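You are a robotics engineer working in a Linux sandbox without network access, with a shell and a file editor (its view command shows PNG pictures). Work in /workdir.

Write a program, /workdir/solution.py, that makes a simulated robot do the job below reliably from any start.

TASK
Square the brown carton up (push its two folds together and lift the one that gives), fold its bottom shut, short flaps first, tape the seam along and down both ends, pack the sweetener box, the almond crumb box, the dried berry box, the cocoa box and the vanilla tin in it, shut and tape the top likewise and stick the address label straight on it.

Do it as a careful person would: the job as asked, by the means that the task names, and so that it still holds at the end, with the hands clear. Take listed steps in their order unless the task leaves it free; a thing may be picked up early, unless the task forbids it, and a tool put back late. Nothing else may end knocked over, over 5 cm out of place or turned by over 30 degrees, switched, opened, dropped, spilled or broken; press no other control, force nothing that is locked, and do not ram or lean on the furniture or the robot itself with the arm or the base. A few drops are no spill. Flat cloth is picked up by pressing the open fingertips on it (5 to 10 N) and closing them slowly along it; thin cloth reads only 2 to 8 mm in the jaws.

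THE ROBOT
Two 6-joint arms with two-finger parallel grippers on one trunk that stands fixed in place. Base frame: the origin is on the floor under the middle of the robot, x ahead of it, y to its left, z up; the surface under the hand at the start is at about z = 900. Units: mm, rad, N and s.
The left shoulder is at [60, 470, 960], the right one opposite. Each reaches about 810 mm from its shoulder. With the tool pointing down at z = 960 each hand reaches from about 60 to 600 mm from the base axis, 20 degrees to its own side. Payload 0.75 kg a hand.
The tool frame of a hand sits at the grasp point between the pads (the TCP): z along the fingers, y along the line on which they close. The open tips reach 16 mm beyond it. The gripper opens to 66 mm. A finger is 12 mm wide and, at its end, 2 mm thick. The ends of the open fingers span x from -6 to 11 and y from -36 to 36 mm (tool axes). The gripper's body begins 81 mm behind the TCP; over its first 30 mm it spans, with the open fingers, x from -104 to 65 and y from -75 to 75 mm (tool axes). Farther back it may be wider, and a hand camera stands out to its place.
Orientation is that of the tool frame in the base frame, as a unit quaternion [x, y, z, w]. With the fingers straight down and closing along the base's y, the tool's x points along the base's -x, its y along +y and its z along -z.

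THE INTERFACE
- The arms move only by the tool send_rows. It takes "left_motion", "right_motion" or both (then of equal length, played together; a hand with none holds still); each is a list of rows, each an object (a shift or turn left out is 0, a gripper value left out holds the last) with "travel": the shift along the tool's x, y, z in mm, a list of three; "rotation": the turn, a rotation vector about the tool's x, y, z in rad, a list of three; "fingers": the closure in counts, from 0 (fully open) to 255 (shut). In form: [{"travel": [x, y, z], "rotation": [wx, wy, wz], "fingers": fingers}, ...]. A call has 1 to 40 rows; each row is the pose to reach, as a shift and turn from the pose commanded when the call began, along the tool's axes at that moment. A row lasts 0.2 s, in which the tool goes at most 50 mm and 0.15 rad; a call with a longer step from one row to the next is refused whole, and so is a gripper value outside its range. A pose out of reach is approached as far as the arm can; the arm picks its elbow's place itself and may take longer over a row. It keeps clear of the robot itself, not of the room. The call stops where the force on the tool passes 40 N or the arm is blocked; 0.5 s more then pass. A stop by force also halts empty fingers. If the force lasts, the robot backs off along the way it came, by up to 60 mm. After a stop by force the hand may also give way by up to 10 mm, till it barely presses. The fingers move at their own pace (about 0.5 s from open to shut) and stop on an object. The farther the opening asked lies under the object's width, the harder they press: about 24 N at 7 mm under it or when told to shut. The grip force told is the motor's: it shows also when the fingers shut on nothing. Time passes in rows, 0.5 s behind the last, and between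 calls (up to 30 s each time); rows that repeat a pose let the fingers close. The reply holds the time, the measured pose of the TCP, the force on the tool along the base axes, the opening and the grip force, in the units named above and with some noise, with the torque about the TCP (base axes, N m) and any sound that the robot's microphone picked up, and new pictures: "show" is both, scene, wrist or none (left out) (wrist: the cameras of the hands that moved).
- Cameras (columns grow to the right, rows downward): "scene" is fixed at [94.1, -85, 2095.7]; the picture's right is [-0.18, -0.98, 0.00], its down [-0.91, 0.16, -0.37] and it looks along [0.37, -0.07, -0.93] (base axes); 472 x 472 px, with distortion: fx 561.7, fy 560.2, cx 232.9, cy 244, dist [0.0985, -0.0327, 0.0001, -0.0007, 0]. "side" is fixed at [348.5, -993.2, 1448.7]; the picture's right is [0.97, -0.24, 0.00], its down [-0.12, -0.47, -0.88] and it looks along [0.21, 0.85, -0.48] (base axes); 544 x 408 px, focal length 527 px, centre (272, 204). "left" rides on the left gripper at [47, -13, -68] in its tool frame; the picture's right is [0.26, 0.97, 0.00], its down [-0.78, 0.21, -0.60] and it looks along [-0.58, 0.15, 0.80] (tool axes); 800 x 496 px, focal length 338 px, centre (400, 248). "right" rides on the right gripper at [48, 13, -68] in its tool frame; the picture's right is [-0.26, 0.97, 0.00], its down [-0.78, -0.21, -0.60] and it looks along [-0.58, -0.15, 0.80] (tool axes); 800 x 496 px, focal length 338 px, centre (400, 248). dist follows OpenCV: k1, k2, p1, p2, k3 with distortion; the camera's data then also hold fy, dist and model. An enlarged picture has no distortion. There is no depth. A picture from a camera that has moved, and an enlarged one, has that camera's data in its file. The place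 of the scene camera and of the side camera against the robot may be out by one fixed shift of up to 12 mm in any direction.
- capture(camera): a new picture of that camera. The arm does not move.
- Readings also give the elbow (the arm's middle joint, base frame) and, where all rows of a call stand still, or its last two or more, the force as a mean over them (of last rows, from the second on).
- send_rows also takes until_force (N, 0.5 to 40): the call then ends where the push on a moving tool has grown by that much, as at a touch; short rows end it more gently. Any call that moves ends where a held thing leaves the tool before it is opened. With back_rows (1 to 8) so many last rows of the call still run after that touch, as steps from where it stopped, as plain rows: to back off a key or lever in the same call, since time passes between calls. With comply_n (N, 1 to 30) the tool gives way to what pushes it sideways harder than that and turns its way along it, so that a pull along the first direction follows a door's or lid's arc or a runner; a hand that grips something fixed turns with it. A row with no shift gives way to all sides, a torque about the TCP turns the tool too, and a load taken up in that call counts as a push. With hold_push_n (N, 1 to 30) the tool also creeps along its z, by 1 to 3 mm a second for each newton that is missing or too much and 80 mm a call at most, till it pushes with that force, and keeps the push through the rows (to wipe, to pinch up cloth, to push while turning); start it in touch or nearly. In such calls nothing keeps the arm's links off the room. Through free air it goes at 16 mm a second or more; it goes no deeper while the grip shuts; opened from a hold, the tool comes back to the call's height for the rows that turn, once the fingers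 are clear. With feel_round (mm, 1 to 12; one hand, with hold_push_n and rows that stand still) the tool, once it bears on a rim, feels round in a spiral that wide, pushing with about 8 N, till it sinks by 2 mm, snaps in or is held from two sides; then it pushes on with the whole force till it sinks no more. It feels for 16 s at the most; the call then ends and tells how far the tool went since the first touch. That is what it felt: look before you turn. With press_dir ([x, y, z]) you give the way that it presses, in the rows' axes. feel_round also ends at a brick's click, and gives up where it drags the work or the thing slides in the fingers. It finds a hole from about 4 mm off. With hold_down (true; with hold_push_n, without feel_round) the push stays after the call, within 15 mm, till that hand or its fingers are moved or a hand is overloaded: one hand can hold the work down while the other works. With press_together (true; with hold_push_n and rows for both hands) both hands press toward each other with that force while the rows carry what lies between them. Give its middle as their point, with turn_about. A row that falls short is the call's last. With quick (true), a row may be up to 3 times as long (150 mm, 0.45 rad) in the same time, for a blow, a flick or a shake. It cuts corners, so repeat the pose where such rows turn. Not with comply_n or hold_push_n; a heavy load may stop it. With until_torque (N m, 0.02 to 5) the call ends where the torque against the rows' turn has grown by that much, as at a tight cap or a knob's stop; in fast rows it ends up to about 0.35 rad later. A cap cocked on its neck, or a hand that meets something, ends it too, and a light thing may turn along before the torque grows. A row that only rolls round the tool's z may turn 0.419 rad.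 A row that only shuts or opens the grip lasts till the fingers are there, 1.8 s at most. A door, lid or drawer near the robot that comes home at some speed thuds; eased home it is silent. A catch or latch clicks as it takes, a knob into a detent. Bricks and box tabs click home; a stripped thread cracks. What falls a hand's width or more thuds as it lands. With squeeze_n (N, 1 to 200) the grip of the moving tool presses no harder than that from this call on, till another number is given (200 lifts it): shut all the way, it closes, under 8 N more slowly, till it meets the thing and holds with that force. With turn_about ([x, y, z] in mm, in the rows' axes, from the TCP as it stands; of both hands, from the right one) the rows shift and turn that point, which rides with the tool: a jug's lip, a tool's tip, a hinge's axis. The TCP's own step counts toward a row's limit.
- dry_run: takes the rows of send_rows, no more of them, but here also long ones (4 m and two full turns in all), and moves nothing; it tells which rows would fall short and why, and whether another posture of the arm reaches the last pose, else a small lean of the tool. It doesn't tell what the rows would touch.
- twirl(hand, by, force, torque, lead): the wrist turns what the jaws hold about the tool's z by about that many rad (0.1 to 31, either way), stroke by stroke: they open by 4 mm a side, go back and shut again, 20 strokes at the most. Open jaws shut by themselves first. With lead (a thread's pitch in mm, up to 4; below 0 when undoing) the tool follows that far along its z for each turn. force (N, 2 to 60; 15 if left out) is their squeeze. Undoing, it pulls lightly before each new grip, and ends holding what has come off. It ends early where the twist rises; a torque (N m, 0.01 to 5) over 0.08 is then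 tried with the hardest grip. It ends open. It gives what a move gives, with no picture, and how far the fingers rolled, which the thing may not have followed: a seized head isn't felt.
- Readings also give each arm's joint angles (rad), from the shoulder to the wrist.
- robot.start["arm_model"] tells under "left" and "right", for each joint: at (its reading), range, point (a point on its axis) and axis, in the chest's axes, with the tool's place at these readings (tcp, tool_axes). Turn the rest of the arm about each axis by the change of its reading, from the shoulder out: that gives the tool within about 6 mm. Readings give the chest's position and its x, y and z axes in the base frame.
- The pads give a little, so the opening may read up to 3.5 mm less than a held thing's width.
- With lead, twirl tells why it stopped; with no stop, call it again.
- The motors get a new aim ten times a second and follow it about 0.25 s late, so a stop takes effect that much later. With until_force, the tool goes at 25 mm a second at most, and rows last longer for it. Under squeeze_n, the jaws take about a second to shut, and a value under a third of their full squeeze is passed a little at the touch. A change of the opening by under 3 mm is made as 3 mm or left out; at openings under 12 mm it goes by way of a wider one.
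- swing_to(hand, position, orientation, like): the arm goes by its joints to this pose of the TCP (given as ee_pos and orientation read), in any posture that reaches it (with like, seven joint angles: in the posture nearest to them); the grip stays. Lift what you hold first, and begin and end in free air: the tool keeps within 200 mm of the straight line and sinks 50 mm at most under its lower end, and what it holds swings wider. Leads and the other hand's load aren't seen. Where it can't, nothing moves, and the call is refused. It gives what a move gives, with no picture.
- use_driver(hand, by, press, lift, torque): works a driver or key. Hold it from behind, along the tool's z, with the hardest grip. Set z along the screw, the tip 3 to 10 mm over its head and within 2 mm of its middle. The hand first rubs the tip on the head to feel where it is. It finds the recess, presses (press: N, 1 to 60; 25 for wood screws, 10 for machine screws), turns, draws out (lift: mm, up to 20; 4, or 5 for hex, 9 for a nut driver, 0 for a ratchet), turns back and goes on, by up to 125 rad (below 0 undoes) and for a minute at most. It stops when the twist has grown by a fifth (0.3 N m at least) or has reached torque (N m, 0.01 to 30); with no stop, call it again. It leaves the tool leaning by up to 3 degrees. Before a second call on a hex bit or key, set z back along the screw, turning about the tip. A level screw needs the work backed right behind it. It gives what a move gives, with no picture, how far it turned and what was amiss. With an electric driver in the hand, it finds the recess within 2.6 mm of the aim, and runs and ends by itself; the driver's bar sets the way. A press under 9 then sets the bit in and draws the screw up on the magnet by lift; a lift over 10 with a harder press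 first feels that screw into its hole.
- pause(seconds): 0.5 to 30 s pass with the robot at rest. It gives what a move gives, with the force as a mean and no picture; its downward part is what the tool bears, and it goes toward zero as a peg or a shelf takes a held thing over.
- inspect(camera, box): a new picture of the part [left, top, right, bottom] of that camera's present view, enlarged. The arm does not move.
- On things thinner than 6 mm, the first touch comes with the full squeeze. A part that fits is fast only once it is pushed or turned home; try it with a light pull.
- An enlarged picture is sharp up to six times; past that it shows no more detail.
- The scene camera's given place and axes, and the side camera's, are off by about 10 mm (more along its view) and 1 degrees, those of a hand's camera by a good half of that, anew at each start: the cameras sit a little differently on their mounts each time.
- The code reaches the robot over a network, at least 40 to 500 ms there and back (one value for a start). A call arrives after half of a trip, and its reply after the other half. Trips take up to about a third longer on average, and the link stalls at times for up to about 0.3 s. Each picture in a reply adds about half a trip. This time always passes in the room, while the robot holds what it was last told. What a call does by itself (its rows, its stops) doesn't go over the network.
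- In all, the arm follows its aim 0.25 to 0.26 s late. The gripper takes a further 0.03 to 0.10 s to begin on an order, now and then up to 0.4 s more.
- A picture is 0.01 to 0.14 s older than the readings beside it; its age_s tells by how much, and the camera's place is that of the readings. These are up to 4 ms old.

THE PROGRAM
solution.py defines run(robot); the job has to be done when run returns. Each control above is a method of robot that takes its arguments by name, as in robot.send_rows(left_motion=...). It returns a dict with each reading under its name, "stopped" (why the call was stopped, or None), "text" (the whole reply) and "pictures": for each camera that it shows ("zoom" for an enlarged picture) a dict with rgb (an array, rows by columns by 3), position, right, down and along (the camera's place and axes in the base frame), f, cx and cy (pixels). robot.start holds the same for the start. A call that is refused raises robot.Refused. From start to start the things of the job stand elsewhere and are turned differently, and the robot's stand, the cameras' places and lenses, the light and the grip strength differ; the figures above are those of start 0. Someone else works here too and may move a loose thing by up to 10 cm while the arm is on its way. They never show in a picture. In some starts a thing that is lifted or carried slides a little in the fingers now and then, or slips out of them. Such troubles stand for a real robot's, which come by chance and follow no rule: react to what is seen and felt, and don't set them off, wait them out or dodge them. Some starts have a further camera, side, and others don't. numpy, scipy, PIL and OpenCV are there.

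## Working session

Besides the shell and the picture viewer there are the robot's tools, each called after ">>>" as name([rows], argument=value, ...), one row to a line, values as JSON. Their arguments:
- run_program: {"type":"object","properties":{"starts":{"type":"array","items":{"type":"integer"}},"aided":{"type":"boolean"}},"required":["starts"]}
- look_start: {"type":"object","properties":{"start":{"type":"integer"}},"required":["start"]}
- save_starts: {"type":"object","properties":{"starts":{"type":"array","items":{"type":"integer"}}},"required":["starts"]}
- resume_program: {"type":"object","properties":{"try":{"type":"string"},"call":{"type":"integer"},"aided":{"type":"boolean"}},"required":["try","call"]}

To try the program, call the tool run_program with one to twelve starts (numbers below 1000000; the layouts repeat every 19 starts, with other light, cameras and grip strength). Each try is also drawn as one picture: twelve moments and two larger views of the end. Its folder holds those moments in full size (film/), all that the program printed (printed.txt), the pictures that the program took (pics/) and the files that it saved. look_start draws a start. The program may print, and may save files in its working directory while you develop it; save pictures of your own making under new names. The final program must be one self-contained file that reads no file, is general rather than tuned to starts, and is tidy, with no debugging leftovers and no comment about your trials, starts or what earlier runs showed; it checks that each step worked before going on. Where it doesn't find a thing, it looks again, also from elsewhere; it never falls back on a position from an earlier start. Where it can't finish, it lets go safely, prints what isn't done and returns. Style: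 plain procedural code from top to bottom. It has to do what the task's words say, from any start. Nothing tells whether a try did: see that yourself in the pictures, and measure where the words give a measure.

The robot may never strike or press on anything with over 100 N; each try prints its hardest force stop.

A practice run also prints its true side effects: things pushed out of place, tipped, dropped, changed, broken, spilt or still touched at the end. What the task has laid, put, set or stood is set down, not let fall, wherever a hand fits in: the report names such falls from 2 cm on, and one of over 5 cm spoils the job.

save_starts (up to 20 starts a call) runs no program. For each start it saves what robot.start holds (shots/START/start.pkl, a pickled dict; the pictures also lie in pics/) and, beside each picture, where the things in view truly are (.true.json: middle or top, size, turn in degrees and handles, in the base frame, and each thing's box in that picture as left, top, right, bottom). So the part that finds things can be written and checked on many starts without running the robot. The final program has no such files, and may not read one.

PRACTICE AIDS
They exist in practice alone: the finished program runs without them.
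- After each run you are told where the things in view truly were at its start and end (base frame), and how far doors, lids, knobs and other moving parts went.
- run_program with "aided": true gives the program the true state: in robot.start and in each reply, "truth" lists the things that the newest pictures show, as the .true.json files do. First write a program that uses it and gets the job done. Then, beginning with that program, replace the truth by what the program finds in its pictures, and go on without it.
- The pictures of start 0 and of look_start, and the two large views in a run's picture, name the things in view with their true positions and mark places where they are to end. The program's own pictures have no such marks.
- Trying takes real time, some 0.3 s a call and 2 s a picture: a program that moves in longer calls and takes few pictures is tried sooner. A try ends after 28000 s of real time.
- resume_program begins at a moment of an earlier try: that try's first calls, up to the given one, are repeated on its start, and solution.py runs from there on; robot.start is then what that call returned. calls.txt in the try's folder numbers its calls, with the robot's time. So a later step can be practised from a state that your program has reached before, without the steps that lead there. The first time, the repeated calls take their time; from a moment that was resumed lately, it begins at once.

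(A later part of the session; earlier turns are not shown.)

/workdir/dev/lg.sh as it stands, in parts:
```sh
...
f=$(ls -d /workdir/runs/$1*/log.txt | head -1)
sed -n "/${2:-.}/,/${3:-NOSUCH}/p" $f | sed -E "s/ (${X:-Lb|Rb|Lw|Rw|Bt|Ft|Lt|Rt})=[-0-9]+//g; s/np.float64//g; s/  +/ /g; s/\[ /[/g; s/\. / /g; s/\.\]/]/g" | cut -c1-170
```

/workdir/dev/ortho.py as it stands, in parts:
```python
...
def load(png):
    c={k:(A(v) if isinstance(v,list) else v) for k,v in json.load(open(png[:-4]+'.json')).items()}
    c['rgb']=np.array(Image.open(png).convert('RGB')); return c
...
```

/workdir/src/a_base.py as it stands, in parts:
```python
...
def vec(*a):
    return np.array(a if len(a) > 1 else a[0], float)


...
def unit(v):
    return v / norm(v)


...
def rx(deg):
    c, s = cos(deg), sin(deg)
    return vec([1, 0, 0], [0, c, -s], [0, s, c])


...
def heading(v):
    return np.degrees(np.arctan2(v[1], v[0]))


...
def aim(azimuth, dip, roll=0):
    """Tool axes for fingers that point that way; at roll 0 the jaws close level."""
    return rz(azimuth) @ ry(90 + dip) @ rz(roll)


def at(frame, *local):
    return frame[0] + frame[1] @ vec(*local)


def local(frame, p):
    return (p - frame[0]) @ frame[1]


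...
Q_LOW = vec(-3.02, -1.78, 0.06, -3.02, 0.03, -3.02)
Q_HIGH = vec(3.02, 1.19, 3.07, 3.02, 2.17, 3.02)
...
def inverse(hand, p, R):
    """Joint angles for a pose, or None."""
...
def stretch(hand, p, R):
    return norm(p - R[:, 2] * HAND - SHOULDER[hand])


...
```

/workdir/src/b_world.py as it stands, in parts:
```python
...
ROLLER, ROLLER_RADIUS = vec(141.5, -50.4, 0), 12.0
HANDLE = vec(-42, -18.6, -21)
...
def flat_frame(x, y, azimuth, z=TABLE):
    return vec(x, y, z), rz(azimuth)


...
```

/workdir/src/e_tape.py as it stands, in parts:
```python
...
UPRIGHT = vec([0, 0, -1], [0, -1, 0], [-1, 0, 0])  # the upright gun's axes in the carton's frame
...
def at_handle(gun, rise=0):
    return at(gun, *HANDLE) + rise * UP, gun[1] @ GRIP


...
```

View /workdir/pics/m.png

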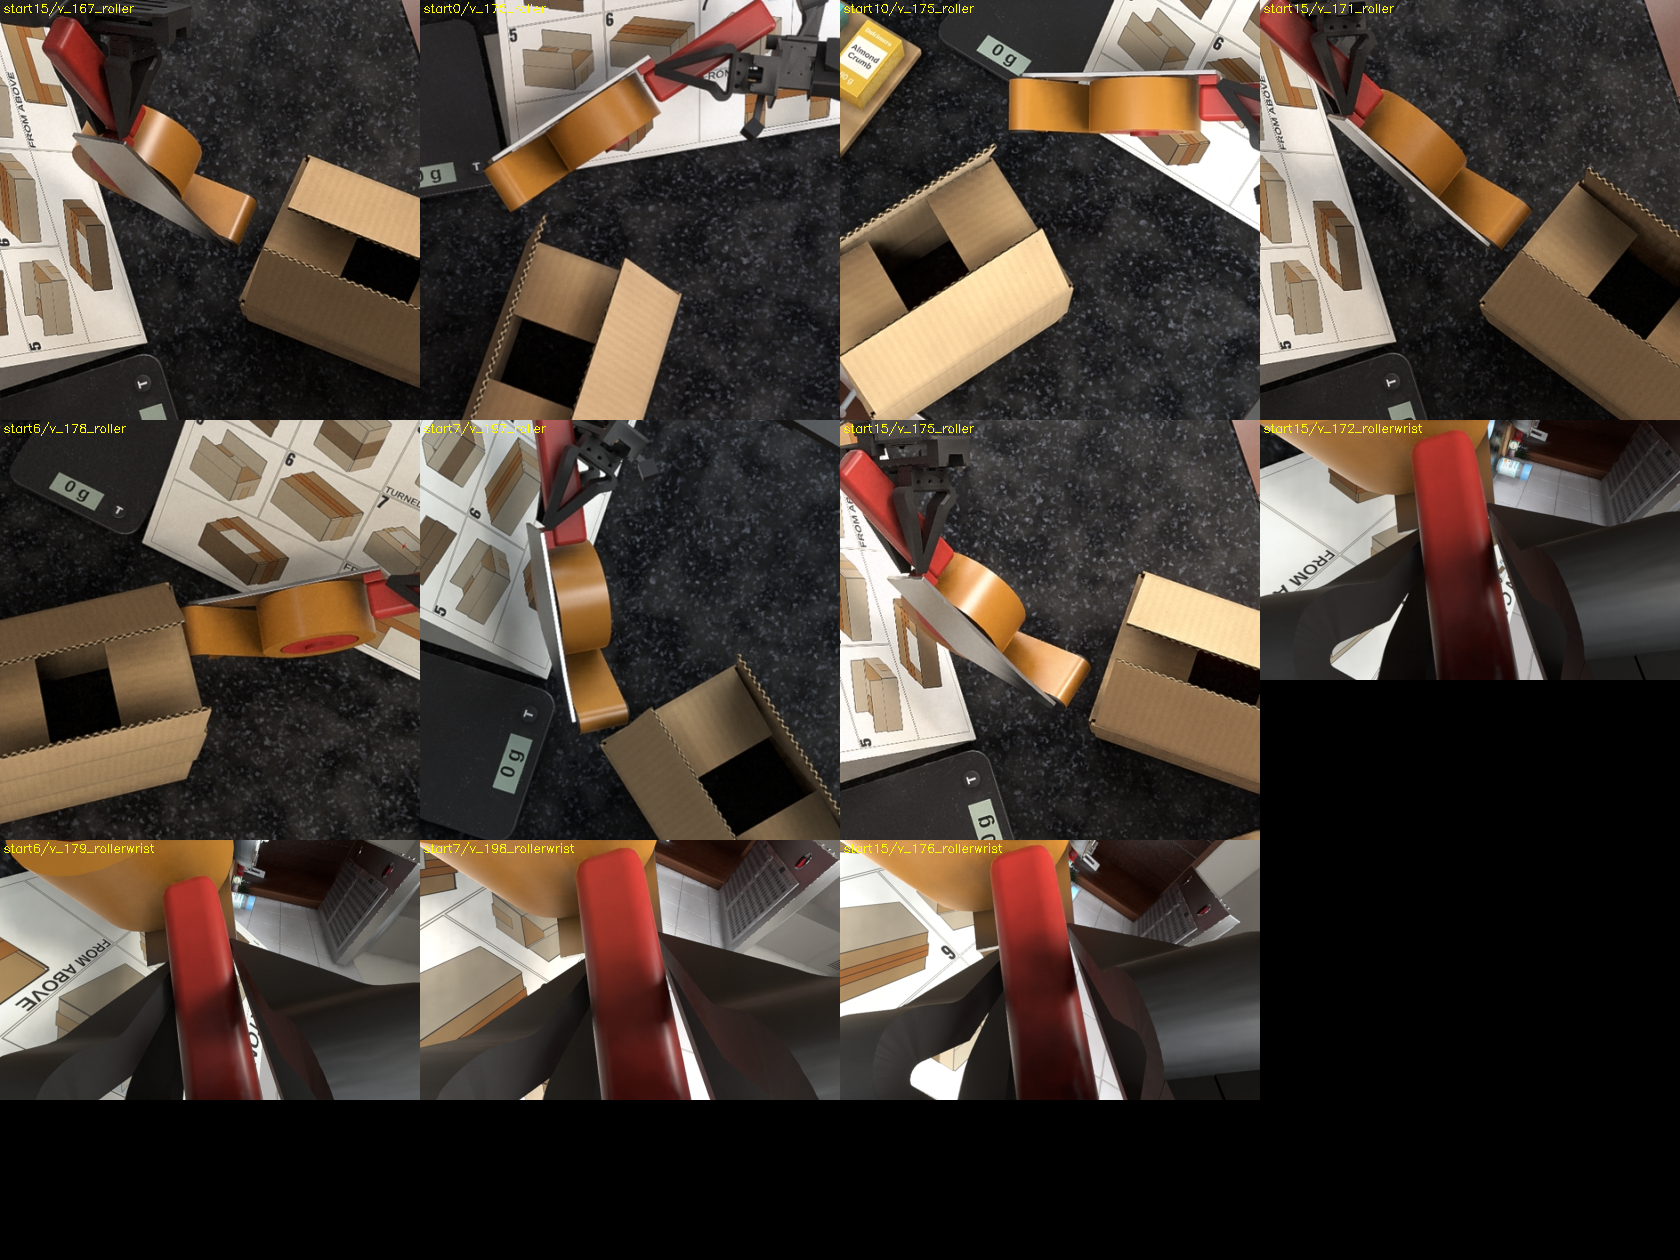

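```bash
cd /workdir; cat > dev/gunerr.py <<'E'
import pickle,glob,sys
exec(open('/workdir/src/a_base.py').read()); exec(open('/workdir/src/b_world.py').read())
GRIP=aim(0,45,180); np.set_printoptions(precision=1,suppress=True,linewidth=200)
for f in sorted(sum([glob.glob(a) for a in sys.argv[1:]],[])):
    d=pickle.load(open(f,'rb')); t=d['now'].get('red tape gun')
    if not t: continue
    p,R=d['hands']['right']; G=R@GRIP.T; o=p-G@HANDLE
    c,h=vec(t['centre']),vec(t['handles'][0]); w=unit(c-h)@G
    hp=local((o,G),h)-vec(-93.5,-18.5,0); cp=local((o,G),c)
    print(f[5:],'inplane %.1f outplane %.1f'%(heading(w)-heading(vec(93.5,18.5)),np.degrees(np.arcsin(w[2]))),'handle',hp,'centre',cp,'gunx',G[:,0]*100,'cam',vec(d['pic']['position']).round(),round(stretch('right',p,R)))
E
python3 dev/gunerr.py 'runs/0[67]*/*_roller.pkl'; grep -h -A1 "^   roll" runs/065*/log.txt | grep -A1 -E "roll \((-100.5|15,|45,|75,|126.5|122.5|128.5)" | grep -v "^--" | paste - - | sed -E 's/np.float64//g; s/  +/ /g; s/lag.*true roller/T/; s/array.*\)\)//' | cut -c1-130 | head -40
```

```text
063_start0/v_175_roller.pkl inplane 2.0 outplane 0.3 handle [11.5 -1.9  2.3] centre [10.6  1.2  2.8] gunx [-18.9  45.5 -87. ] cam [  94.  -85. 2096.] 590
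063_start10/v_168_roller.pkl inplane -3.4 outplane -4.6 handle [-7.5  1.4  6.3] centre [-7.1 -4.2 -1.3] gunx [-25.8  40.2 -87.8] cam [ 228. -380. 1954.] 589
064_start0/v_191_roller.pkl inplane 0.7 outplane -1.2 handle [ 7.4 -0.6  1.2] centre [ 7.2  0.5 -0.7] gunx [-18.6  51.8 -83.5] cam [  94.  -85. 2096.] 589
064_start1/v_152_roller.pkl inplane -1.6 outplane -5.0 handle [0.7 0.2 3.9] centre [ 1.  -2.4 -4.5] gunx [-22.   45.2 -86.4] cam [ 179. -321. 2061.] 527
064_start10/v_173_roller.pkl inplane -3.4 outplane -8.1 handle [-7.2  1.2  3.8] centre [-8.7 -4.7 -9.5] gunx [-29.3  45.3 -84.2] cam [ 228. -380. 1954.] 589
064_start15/v_167_roller.pkl inplane 2.2 outplane 1.1 handle [ 8.8 -0.5 -0.3] centre [8.2 3.2 1.5] gunx [-24.5  46.6 -85. ] cam [ 536. -153. 2178.] 591
065_start0/v_175_roller.pkl inplane 1.3 outplane -3.3 handle [10.3  2.1 -1.1] centre [ 9.7  4.3 -6.7] gunx [-30.5  86.3 -40.2] cam [  94.  -85. 2096.] 589
065_start10/v_175_roller.pkl inplane -3.2 outplane -4.7 handle [-5.  -3.   5.4] centre [-3.8 -8.2 -2.4] gunx [-44.8  79.7 -40.4] cam [ 228. -380. 1954.] 591
065_start15/v_171_roller.pkl inplane 2.5 outplane 0.2 handle [9.8 2.9 0.3] centre [9.4 7.1 0.6] gunx [-46.7  74.7 -47.3] cam [ 536. -153. 2178.] 586
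065_start6/v_178_roller.pkl inplane -0.4 outplane -2.0 handle [26.   9.1 -6.5] centre [26.5  8.5 -9.9] gunx [-51.6  72.3 -46. ] cam [ 193. -270. 1939.] 590
065_start7/v_197_roller.pkl inplane 2.9 outplane -0.3 handle [14.9  1.2  3.1] centre [14.2  6.   2.5] gunx [-36.8  82.3 -43.3] cam [ 377. -117. 2196.] 590
071_start15/v_175_roller.pkl inplane 2.3 outplane 1.8 handle [12.1  1.5  1.1] centre [11.8  5.3  4. ] gunx [-35.2  72.2 -59.6] cam [ 536. -153. 2178.] 590
 roll (-100.5, 195.0, 6) T [-102.1 -99.2 189.8] read [-118.3 -95.7 193.1] yaw 93.0 tilt 99
 roll (-100.5, 183.0, 6,  T [-103.7 -110.7 174.3] read [-118.5 -106. 178.9] yaw 85.0 tilt 95
 roll (-100.5, 183.0, 6,  T [-104.2 -114.8 168.9] read [-120.2 -110.6 172.5] yaw 84.0 tilt 94
 roll (-100.5, 183.0, 6,  T [-104.8 -116.1 169.2] read [-121.1 -114.2 172.3] yaw 67.0 tilt 93
 roll (-100.5, 183.0, 6,  T [-108.3 -121.7 160.5] read [-123.1 -118. 164.6] yaw 70.0 tilt 92
 roll (-100.5, 183.0, 6,  T [-108.3 -125.5 154.8] read [-124.4 -122. 158.8] yaw 36.0 tilt 91
 roll (15, 183.0, 0,  T [-163.2 -35. 171.4] read [-130.8 -7.4 167.5] yaw -85.0 tilt 72
 roll (-100.5, 195.0, 6) T [-85.9 -89.2 194.7] read [-98.2 -98.1 190.1] yaw 111.0 tilt 100
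 roll (-100.5, 183.0, 6,  T [-87.3 -93.9 174.5] read [ -99.5 -104.7 171.5] yaw 120.0 tilt 96
 roll (-100.5, 183.0, 6,  T [-86.5 -97.2 171.5] read [ -99.8 -107.6 169.3] yaw 120.0 tilt 95
 roll (-100.5, 183.0, 6,  T [-89.1 -98.3 168.7] read [-101.6 -109.7 166.6] yaw 124.0 tilt 94
 roll (-100.5, 183.0, 6,  T [ -88.7 -106.6 162.2] read [-103.1 -116. 160.3] yaw 124.0 tilt 93
 roll (-100.5, 183.0, 6,  T [ -89.9 -109.7 157.4] read [-104.1 -120.6 155.8] yaw 118.0 tilt 93
 roll (15, 183.0, 0,  T [-183.2 -9.9 182.3] read [-114.2 -10.3 161.8] yaw -106.0 tilt 61
 roll (-100.5, 195.0, 6) T [ -19.3 -115.1 185.3] read [ 0.4 -96.6 192.4] yaw -157.0 tilt 83
 roll (-100.5, 183.0, 6,  T [ -24.5 -125.3 166.5] read [ -4. -107.3 171.6] yaw -136.0 tilt 82
 roll (-100.5, 183.0, 6,  T [ -25.2 -130.7 163.5] read [ -4.5 -111.3 168.5] yaw -130.0 tilt 82
 roll (-100.5, 183.0, 6,  T [ -26.8 -136.6 158.7] read [ -7.7 -116.9 163.1] yaw -124.0 tilt 81
 roll (-100.5, 183.0, 6,  T [ -28. -138.5 155.2] read [ -8.8 -119.2 158.3] yaw -119.0 tilt 81
 roll (-100.5, 183.0, 6,  T [ -29.7 -143.1 149.8] read [ -10.2 -124.3 152.5] yaw -114.0 tilt 80
 roll (15, 183.0, 0,  T [-39.9 -91.6 172.8] read [-11.8 -37. 163.8] yaw -90.0 tilt 72
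 roll (-100.5, 195.0, 6) T [ -5.1 -96.8 178.1] read [-25.2 -95.1 189.1] yaw 83.0 tilt 97
 roll (-100.5, 183.0, 6,  T [ -9.2 -107.3 164.8] read [ -26.8 -106.5 175.4] yaw 71.0 tilt 95
 roll (-100.5, 183.0, 6,  T [ -10.3 -111.8 157.4] read [ -29.4 -109.6 168.5] yaw 69.0 tilt 94
 roll (-100.5, 183.0, 6,  T [ -13.4 -117.9 150. ] read [ -31.2 -115.1 160.8] yaw 56.0 tilt 93
 roll (-100.5, 183.0, 6,  T [ -16.4 -121.4 147.7] read [ -33.5 -118. 157.9] yaw 32.0 tilt 92
 roll (-100.5, 183.0, 6,  T [ -18.9 -122.5 146.4] read [ -36.7 -121.6 155.5] yaw -2.0 tilt 92
 roll (15, 183.0, 0,  T [-23.2 -94.6 155.9] read [-32.9 -45.2 158.4] yaw -59.0 tilt 83
 roll (-100.5, 195.0, 6) T [ -85.3 -109.3 179.8] read [-67.7 -96.5 190.2] yaw -168.0 tilt 87
 roll (-100.5, 183.0, 6,  T [ -87. -118.3 169.2] read [ -71. -104.2 177.7] yaw -125.0 tilt 85
 roll (-100.5, 183.0, 6,  T [ -86.5 -123.3 163.9] read [ -71.4 -110.2 171.7] yaw -116.0 tilt 84
 roll (-100.5, 183.0, 6,  T [ -89.1 -126.1 156. ] read [ -72.5 -114. 163.3] yaw -114.0 tilt 83
 roll (-100.5, 183.0, 6,  T [ -88.7 -131.5 152. ] read [ -73.5 -117.6 159.4] yaw -109.0 tilt 83
 roll (-100.5, 183.0, 6,  T [ -91.6 -136.8 147.5] read [ -75.1 -122.1 154.2] yaw -104.0 tilt 82
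 roll (15, 183.0, 0,  T [-105.7 -81.7 168.1] read [-78.3 -21.8 164.2] yaw -71.0 tilt 73
```

```bash
cd /workdir; for r in 065_start0 065_start6 065_start7 065_start10 065_start15; do echo $r; grep -A1 -E "^[0-9]+ (gun|lifted|hover) r" runs/$r/log.txt | grep -v "^--" | sed -E 's/  +/ /g' | cut -c1-140; grep -E "STOP|HEARD" runs/$r/log.txt | tail -3 | cut -c1-120; done
```

```text
065_start0
166 gun r [ 474. -591. 908.] lag [-0.3 0.2 -0. ] rot 0.3 F [ 1 -1 3] w 22.1
 red tape gun [518.0, -565.0, 929.0] -3.0 0 [[424.0, -578.0, 929.0]]
167 lifted r [ 475. -590. 1058.] lag [ 0.1 2. -0.2] rot 0.5 F [ 1 0 -9] w 21.8
 red tape gun [516.0, -569.0, 1064.0] -2.0 8 [[422.0, -584.0, 1078.0]]
171 hover r [ 692. -374. 1133.] lag [-2.7 -0.6 17.7] rot 1.7 F [-8 2 -4] w 21.9
 true roller [ 116.4 -168.3 146.2] read [ 97.8 -164.1 154.3] yaw 105.0 tilt 112
  STOP 120 stopped in row 8 (right hand): the held thing left the tool; the commanded pose is now the measured one
  STOP 136 stopped in row 8 (right hand): the held thing left the tool; the commanded pose is now the measured one
065_start6
169 gun r [ 435. -477. 907.] lag [-1.7 -2. -1.5] rot 0.7 F [1 0 0] w 22.0
 red tape gun [487.0, -460.0, 929.0] -21.0 0 [[394.0, -443.0, 929.0]]
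170 lifted r [ 436. -475. 1057.] lag [-0.8 1.1 -2.1] rot 0.7 F [ 1 1 -10] w 21.8
 red tape gun [488.0, -468.0, 1081.0] -21.0 3 [[395.0, -451.0, 1086.0]]
174 hover r [ 642. -346. 1128.] lag [-0.3 0.6 12.4] rot 1.7 F [-16 2 -7] w 21.8
 true roller [ 22. -122.5 132.1] read [ 2.9 -141.1 151. ] yaw 122.0 tilt 98
  STOP 119 stopped in row 8 (right hand): the held thing left the tool; the commanded pose is now the measured one
  STOP 135 stopped in row 8 (right hand): the held thing left the tool; the commanded pose is now the measured one
065_start7
188 gun r [ 427. -641. 907.] lag [-1.8 -0.4 -1. ] rot 0.6 F [-1 4 0] w 22.8
 red tape gun [469.0, -616.0, 929.0] 3.0 0 [[376.0, -637.0, 929.0]]
189 lifted r [ 426. -640. 1057.] lag [-2.3 -0.4 -1.3] rot 1.0 F [ 1 0 -11] w 22.4
 red tape gun [468.0, -616.0, 1075.0] 3.0 5 [[376.0, -639.0, 1081.0]]
193 hover r [ 674. -405. 1128.] lag [ 0.9 -1.8 14.3] rot 1.5 F [-22 6 -8] w 21.6
 true roller [ 65. -141.1 133. ] read [ 56.2 -146.3 154.8] yaw 113.0 tilt 108
  STOP 155 stopped in row 8 (right hand): the held thing left the tool; the commanded pose is now the measured one
065_start10
152 gun r [ 420. -537. 907.] lag [-0.5 0.8 -1. ] rot 0.3 F [0 0 2] w 22.8
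 red tape gun [462.0, -520.0, 929.0] 2.0 0 [[369.0, -540.0, 929.0]]
154 lifted r [ 423. -539. 1070.] lag [ 1.4 -3.4 19.5] rot 2.3 F [-1 -1 -5] w 0.0
 red tape gun [449.0, -537.0, 929.0] -7.0 0 [[354.0, -544.0, 929.0]]
166 gun r [ 406. -548. 908.] lag [0.8 1.9 0.3] rot 0.5 F [ 2 -2 1] w 22.6
 red tape gun [448.0, -537.0, 929.0] -7.0 0 [[353.0, -543.0, 929.0]]
167 lifted r [ 405. -549. 1059.] lag [-0.1 1.7 2.9] rot 0.6 F [ 1 0 -9] w 21.8
 red tape gun [446.0, -539.0, 1076.0] -8.0 6 [[352.0, -542.0, 1082.0]]
171 hover r [ 669. -316. 1131.] lag [ 3.6 -2.1 12.5] rot 2.1 F [-11 1 -4] w 21.6
 true roller [ 98.5 -164.4 173. ] read [ 92.2 -161. 154.5] yaw 116.0 tilt 110
  STOP 121 stopped in row 7 (right hand): the held thing left the tool; the commanded pose is now the measured one
  STOP 153 stopped in row 7 (right hand): the held thing left the tool; the commanded pose is now the measured one
065_start15
162 gun r [ 427. -668. 907.] lag [ 0.2 0.1 -1.1] rot 0.3 F [ 2 -1 3] w 22.2
 red tape gun [469.0, -640.0, 929.0] 0.0 0 [[376.0, -658.0, 929.0]]
163 lifted r [ 427. -665. 1056.] lag [-0.3 4.8 -1.8] rot 0.9 F [ 1 0 -10] w 22.1
 red tape gun [467.0, -640.0, 1073.0] 1.0 4 [[374.0, -660.0, 1079.0]]
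167 hover r [ 618. -477. 1122.] lag [-0.8 1.3 9.2] rot 1.2 F [-19 7 -9] w 21.8
 true roller [ -0.7 -138.5 131.6] read [ -0.7 -141.8 151.2] yaw 122.0 tilt 93
  STOP 131 stopped in row 8 (right hand): the held thing left the tool; the commanded pose is now the measured one
```

```bash
cd /workdir; cat > dev/opt_tape.py <<'E'
import sys
for f in 'a_base b_world d_steps e_tape'.split(): exec(open(f'/workdir/src/{f}.py').read())
np.set_printoptions(precision=0,suppress=True,linewidth=200)
def pose(c,along,h,lean):
    ax=c[1]@rx(lean)@UPRIGHT; return at(c,0,along,h)-ax@(ROLLER-HANDLE),ax@GRIP
def q(h,p):
    global Q_LOW,Q_HIGH
    r=inverse(h,*p[:2]); return 0 if r is None else round(np.minimum(r-Q_LOW,Q_HIGH-r).min(),1)
for x,y in((435,-180),(385,-230),(385,-170),(385,-245),(420,-180),(375,-230)):
  for psi in(26,31,36,41):
    c=flat_frame(x,y,psi); o=[]
    for lid in(171,101):
        P=[pose(c,-145,lid-30,48),pose(c,-110,lid+30,60),pose(c,-100,lid+30,6),pose(c,0,lid+40,0),pose(c,100,lid+12,-12),pose(c,140,lid,-78),pose(c,120,lid-60,-85),pose(c,145,lid+45,-25)]
        L=[(at(c,0,68,lid+58),c[1]@aim(-90,35)),(at(c,50,65,lid+23),c[1]@aim(-134,31,84)),(at(c,82,60,lid+47),c[1]@aim(-90,36))]
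        o.append(' '.join('%d%s'%(stretch(h,*p),'' if q(h,p)>.15 else '!') for h,ps in(('right',P),('left',L)) for p in ps))
    print(x,y,psi,' | '.join(o))
E
python3 dev/opt_tape.py
```

```text
435 -180 26 540 541 581 593 613! 683! 651! 679! 584 645! 602 | 507 508 526 537 562 665! 642! 632! 553 622! 572
435 -180 31 569 570 591 594 602 654! 620! 661! 584 626! 593 | 538 538 537 538 551 634! 611! 613! 552 602 562
435 -180 36 598 598 602 595 592 623! 589 645! 585 608! 585 | 568 569 549 539 539 603! 579 595 554 584 554
435 -180 41 626! 627! 614! 597 582 592 556 628! 589 592 580 | 598 598 562 542 529 571 546 577 558 567 549
385 -230 26 517 517 549 556 570 634! 599 636! 602 644! 611! | 482 483 490 496 516 614! 590! 586 572 621! 582
385 -230 31 543 543 559 557 561 607! 571 621! 604 627! 604 | 510 511 501 497 505 586 561 569 573 603 574
385 -230 36 569 569 568 558 551 579 542 606! 608! 611! 598 | 538 538 512 499 495 557 532 553 578 586 568
385 -230 41 595 595 579 561 543 550 512 591 614! 597 596 | 565 565 524 501 485 527 501 536 584 571 566
385 -170 26 498 498 556 575 605! 691! 658! 677! 556 605! 568 | 462 462 498 518 553 672! 650! 630! 522 580 536
385 -170 31 526 526 565 575 594 663! 630! 660! 557 586 560 | 492 492 508 517 542 644! 621! 612! 523 561 527
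385 -170 36 554 554 575 576 584 635! 600! 644! 560 570 553 | 522 522 519 518 530 615! 591! 594 526 543 521
385 -170 41 581 582 585 577 574 606! 570 628! 565 555 550 | 551 551 530 520 519 585 560 577 532 527 517
385 -245 26 523 523 548 552 562 620! 584 626! 614! 655! 622! | 489 489 490 491 507 599 575 575 584 632! 593
385 -245 31 548 549 558 553 553 593 556 611! 616! 637! 615! | 516 516 500 493 496 571 546 559 586 614! 586
385 -245 36 574 574 568 555 544 565 527 596 621! 622! 610! | 543 543 511 495 487 543 517 543 591 597 581
385 -245 41 599 599 578 557 536 537 497 582 627! 608! 608! | 569 570 523 497 477 513 486 526 598 583 578
420 -180 26 528 528 573 586 608! 682! 649! 676! 578 634! 594 | 494 495 517 529 557 664! 641! 628! 546 611! 563
420 -180 31 557 557 583 587 597 653! 620! 659! 578 616! 584 | 525 525 528 530 546 634! 611! 610! 545 591 554
420 -180 36 585 586 593 588 587 623! 589 642! 580 598 577 | 555 555 539 532 534 603! 580 592 548 573 546
420 -180 41 613! 614! 604 590 577 593 557 626! 584 583 573 | 584 585 551 534 524 572 547 574 552 557 541
375 -230 26 510 510 544 552 568 634! 599 635! 599 638! 606! | 474 475 485 491 513 614! 590! 584 568 615! 577
375 -230 31 535 536 553 553 558 607! 571 620! 601 621! 599 | 502 502 495 492 502 586 562 568 570 597 569
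375 -230 36 561 561 563 554 549 580 543 605! 605! 605! 594 | 529 530 506 494 492 558 533 551 575 580 564
375 -230 41 586 587 573 556 540 552 513 590 612! 591 592 | 556 556 517 496 482 529 503 535 582 566 562
```

```bash
cd /workdir; cat > dev/opt_tape.py <<'E'
import sys
for f in 'a_base b_world d_steps e_tape'.split(): exec(open(f'/workdir/src/{f}.py').read())
np.set_printoptions(precision=1,suppress=True,linewidth=200)
def pose(c,along,h,lean):
    ax=c[1]@rx(lean)@UPRIGHT; return at(c,0,along,h)-ax@(ROLLER-HANDLE),ax@GRIP
Q_LOW=Q_LOW-9; Q_HIGH=Q_HIGH+9
for dip in(45,55,62):
 GRIP=aim(0,dip,180); print('dip',dip)
 for x,y,psi in((435,-180,37),(385,-230,36),(385,-170,42)):
    c=flat_frame(x,y,psi)
    for lid in(171,101):
        P=[pose(c,-145,lid-30,48),pose(c,-110,lid+30,55),pose(c,-100,lid+30,6),pose(c,0,lid+40,0),pose(c,100,lid+12,-12),pose(c,140,lid,-78),pose(c,120,lid-60,-82),pose(c,145,lid+45,-25)]
        Q=[inverse('right',*p) for p in P]
        print(x,y,lid,[round(stretch('right',*p)) for p in P],*[f'q{k+1}'+str(vec([q[k] if q is not None else np.nan for q in Q])) for k in(3,4,5)])
 for g in((518,-565),(468,-626),(468,-526),(468,-426),(438,-641)):
    print('  gun',g,[inverse('right',*at_handle(flat_frame(*g,0,929),r))[3:] for r in(0,150)])
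E
python3 dev/opt_tape.py
```

```text
dip 45
435 -180 171 [604, 608, 605, 596, 590, 618, 583, 642] q4[ 1.1  nan  0.4  0.1 -0.4  nan -1.5  nan] q5[1.7 nan 1.7 1.6 1.5 nan 1.7 nan] q6[-0.2  nan -0.2 -0.1  0.2  nan  0.2  nan]
435 -180 101 [575, 576, 552, 540, 538, 597, 572, 592] q4[ 1.1  1.2  0.4  0.1 -0.5 -1.4 -1.4 -0.7] q5[1.5 1.6 1.3 1.2 1.2 1.7 1.7 1.6] q6[-0.5 -0.4 -0.4 -0.1  0.3  0.1  0.3  0.3]
385 -230 171 [570, 574, 569, 559, 552, 579, 543, 606] q4[ 1.1  1.2  0.4  0.1 -0.5 -1.4 -1.4  nan] q5[1.7 1.7 1.5 1.4 1.5 1.8 1.8 nan] q6[-0.4 -0.3 -0.4 -0.1  0.3  0.1  0.4  nan]
385 -230 101 [538, 540, 512, 499, 495, 558, 531, 553] q4[ 1.1  1.2  0.5  0.1 -0.5 -1.4 -1.4 -0.8] q5[1.6 1.6 1.3 1.2 1.2 1.8 1.8 1.5] q6[-0.7 -0.5 -0.5 -0.1  0.4  0.3  0.5  0.4]
385 -170 171 [587, 591, 588, 578, 572, 600, 565, 625] q4[ 1.1  1.2  0.4  0.1 -0.4 -1.5 -1.4  nan] q5[1.7 1.7 1.6 1.5 1.5 1.8 1.7 nan] q6[-0.3 -0.2 -0.3 -0.1  0.2 -0.   0.3  nan]
385 -170 101 [557, 558, 533, 521, 518, 579, 553, 574] q4[ 1.1  1.2  0.4  0.1 -0.5 -1.4 -1.4 -0.8] q5[1.6 1.6 1.3 1.2 1.2 1.7 1.7 1.5] q6[-0.6 -0.4 -0.4 -0.1  0.4  0.2  0.4  0.4]
  gun (518, -565) [array([1.2, 0.3, 1.6]), array([0.5, 0.7, 2.5])]
  gun (468, -626) [array([1.2, 0.5, 1.4]), array([0.6, 0.8, 2.2])]
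  gun (468, -526) [array([1.3, 0.2, 1.6]), array([0.4, 0.7, 2.6])]
  gun (468, -426) [array([-1.2,  0.1, -1.9]), array([-0.1,  0.6, -2.9])]
  gun (438, -641) [array([1.2, 0.6, 1.4]), array([0.7, 0.9, 2. ])]
dip 55
435 -180 171 [567, 571, 568, 559, 553, 581, 546, 604] q4[ 1.2  1.2  0.5  0.1 -0.5 -1.4 -1.5 -0.8] q5[1.4 1.5 1.2 1.2 1.2 1.6 1.5 1.6] q6[-0.4 -0.3 -0.4 -0.1  0.3  0.1  0.3  0.1]
435 -180 101 [538, 539, 515, 503, 500, 560, 534, 555] q4[ 1.2  1.2  0.5  0.1 -0.6 -1.5 -1.5 -0.8] q5[1.3 1.4 1.  0.9 1.  1.5 1.5 1.3] q6[-0.7 -0.5 -0.5 -0.1  0.4  0.3  0.5  0.4]
385 -230 171 [533, 537, 533, 522, 515, 543, 506, 570] q4[ 1.2  1.2  0.5  0.1 -0.6 -1.4 -1.5 -0.9] q5[1.5 1.5 1.2 1.1 1.2 1.6 1.6 1.5] q6[-0.6 -0.4 -0.5 -0.1  0.4  0.3  0.5  0.3]
385 -230 101 [502, 503, 476, 462, 458, 521, 494, 516] q4[ 1.2  1.2  0.6  0.1 -0.6 -1.4 -1.5 -0.9] q5[1.4 1.5 1.  0.9 1.  1.6 1.6 1.3] q6[-0.8 -0.6 -0.6 -0.1  0.5  0.5  0.6  0.6]
385 -170 171 [550, 554, 551, 541, 535, 564, 528, 588] q4[ 1.2  1.2  0.5  0.1 -0.5 -1.5 -1.5 -0.8] q5[1.5 1.5 1.2 1.2 1.2 1.6 1.6 1.5] q6[-0.5 -0.4 -0.4 -0.1  0.3  0.2  0.4  0.2]
385 -170 101 [520, 521, 496, 483, 481, 542, 516, 537] q4[ 1.2  1.2  0.6  0.1 -0.6 -1.4 -1.5 -0.9] q5[1.4 1.4 1.  0.9 1.  1.6 1.5 1.3] q6[-0.7 -0.6 -0.6 -0.1  0.5  0.4  0.6  0.5]
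  gun (518, -565) [array([0.5, 0.4, 2.3]), array([0.3, 0.9, 2.7])]
  gun (468, -626) [array([0.7, 0.5, 2. ]), array([0.4, 1. , 2.4])]
  gun (468, -526) [array([0.5, 0.4, 2.4]), array([0.2, 0.9, 2.8])]
  gun (468, -426) [array([-0.2,  0.3, -2.9]), array([-0.1,  0.9, -3. ])]
  gun (438, -641) [array([0.8, 0.6, 1.8]), array([0.5, 1. , 2.3])]
dip 62
435 -180 171 [541, 545, 542, 532, 527, 555, 520, 578] q4[ 1.2  1.3  0.5  0.1 -0.6 -1.5 -1.6 -0.8] q5[1.3 1.3 1.  0.9 1.  1.4 1.4 1.3] q6[-0.6 -0.4 -0.4 -0.1  0.4  0.2  0.4  0.3]
435 -180 101 [513, 512, 490, 477, 474, 533, 508, 529] q4[ 1.3  1.3  0.7  0.1 -0.7 -1.5 -1.6 -0.9] q5[1.2 1.2 0.8 0.7 0.8 1.4 1.4 1.1] q6[-0.8 -0.6 -0.6 -0.1  0.6  0.4  0.6  0.5]
385 -230 171 [507, 511, 507, 496, 489, 518, 480, 543] q4[ 1.3  1.3  0.7  0.1 -0.7 -1.5 -1.5 -0.9] q5[1.4 1.4 1.1 1.  1.  1.5 1.5 1.3] q6[-0.7 -0.5 -0.6 -0.1  0.5  0.3  0.5  0.4]
385 -230 101 [477, 476, 451, 435, 432, 495, 467, 490] q4[ 1.3  1.3  0.8  0.2 -0.8 -1.5 -1.5 -1. ] q5[1.3 1.4 0.9 0.7 0.8 1.5 1.5 1.2] q6[-0.9 -0.7 -0.8 -0.2  0.7  0.5  0.7  0.7]
385 -170 171 [524, 528, 525, 515, 509, 538, 502, 562] q4[ 1.3  1.3  0.6  0.1 -0.6 -1.5 -1.5 -0.9] q5[1.3 1.3 1.  0.9 1.  1.5 1.4 1.3] q6[-0.6 -0.5 -0.5 -0.1  0.4  0.3  0.5  0.4]
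385 -170 101 [495, 495, 471, 457, 455, 516, 489, 511] q4[ 1.3  1.3  0.7  0.1 -0.7 -1.5 -1.6 -1. ] q5[1.3 1.3 0.8 0.7 0.8 1.4 1.4 1.1] q6[-0.8 -0.7 -0.7 -0.1  0.6  0.5  0.7  0.6]
  gun (518, -565) [array([0.3, 0.6, 2.6]), array([0.2, 1.1, 2.7])]
  gun (468, -626) [array([0.4, 0.6, 2.2]), array([0.3, 1.1, 2.5])]
  gun (468, -526) [array([0.3, 0.5, 2.7]), array([0.1, 1. , 2.8])]
  gun (468, -426) [array([-0.1,  0.5, -3. ]), array([-0.1,  1. , -3. ])]
  gun (438, -641) [array([0.5, 0.7, 2.1]), array([0.3, 1.1, 2.4])]
```

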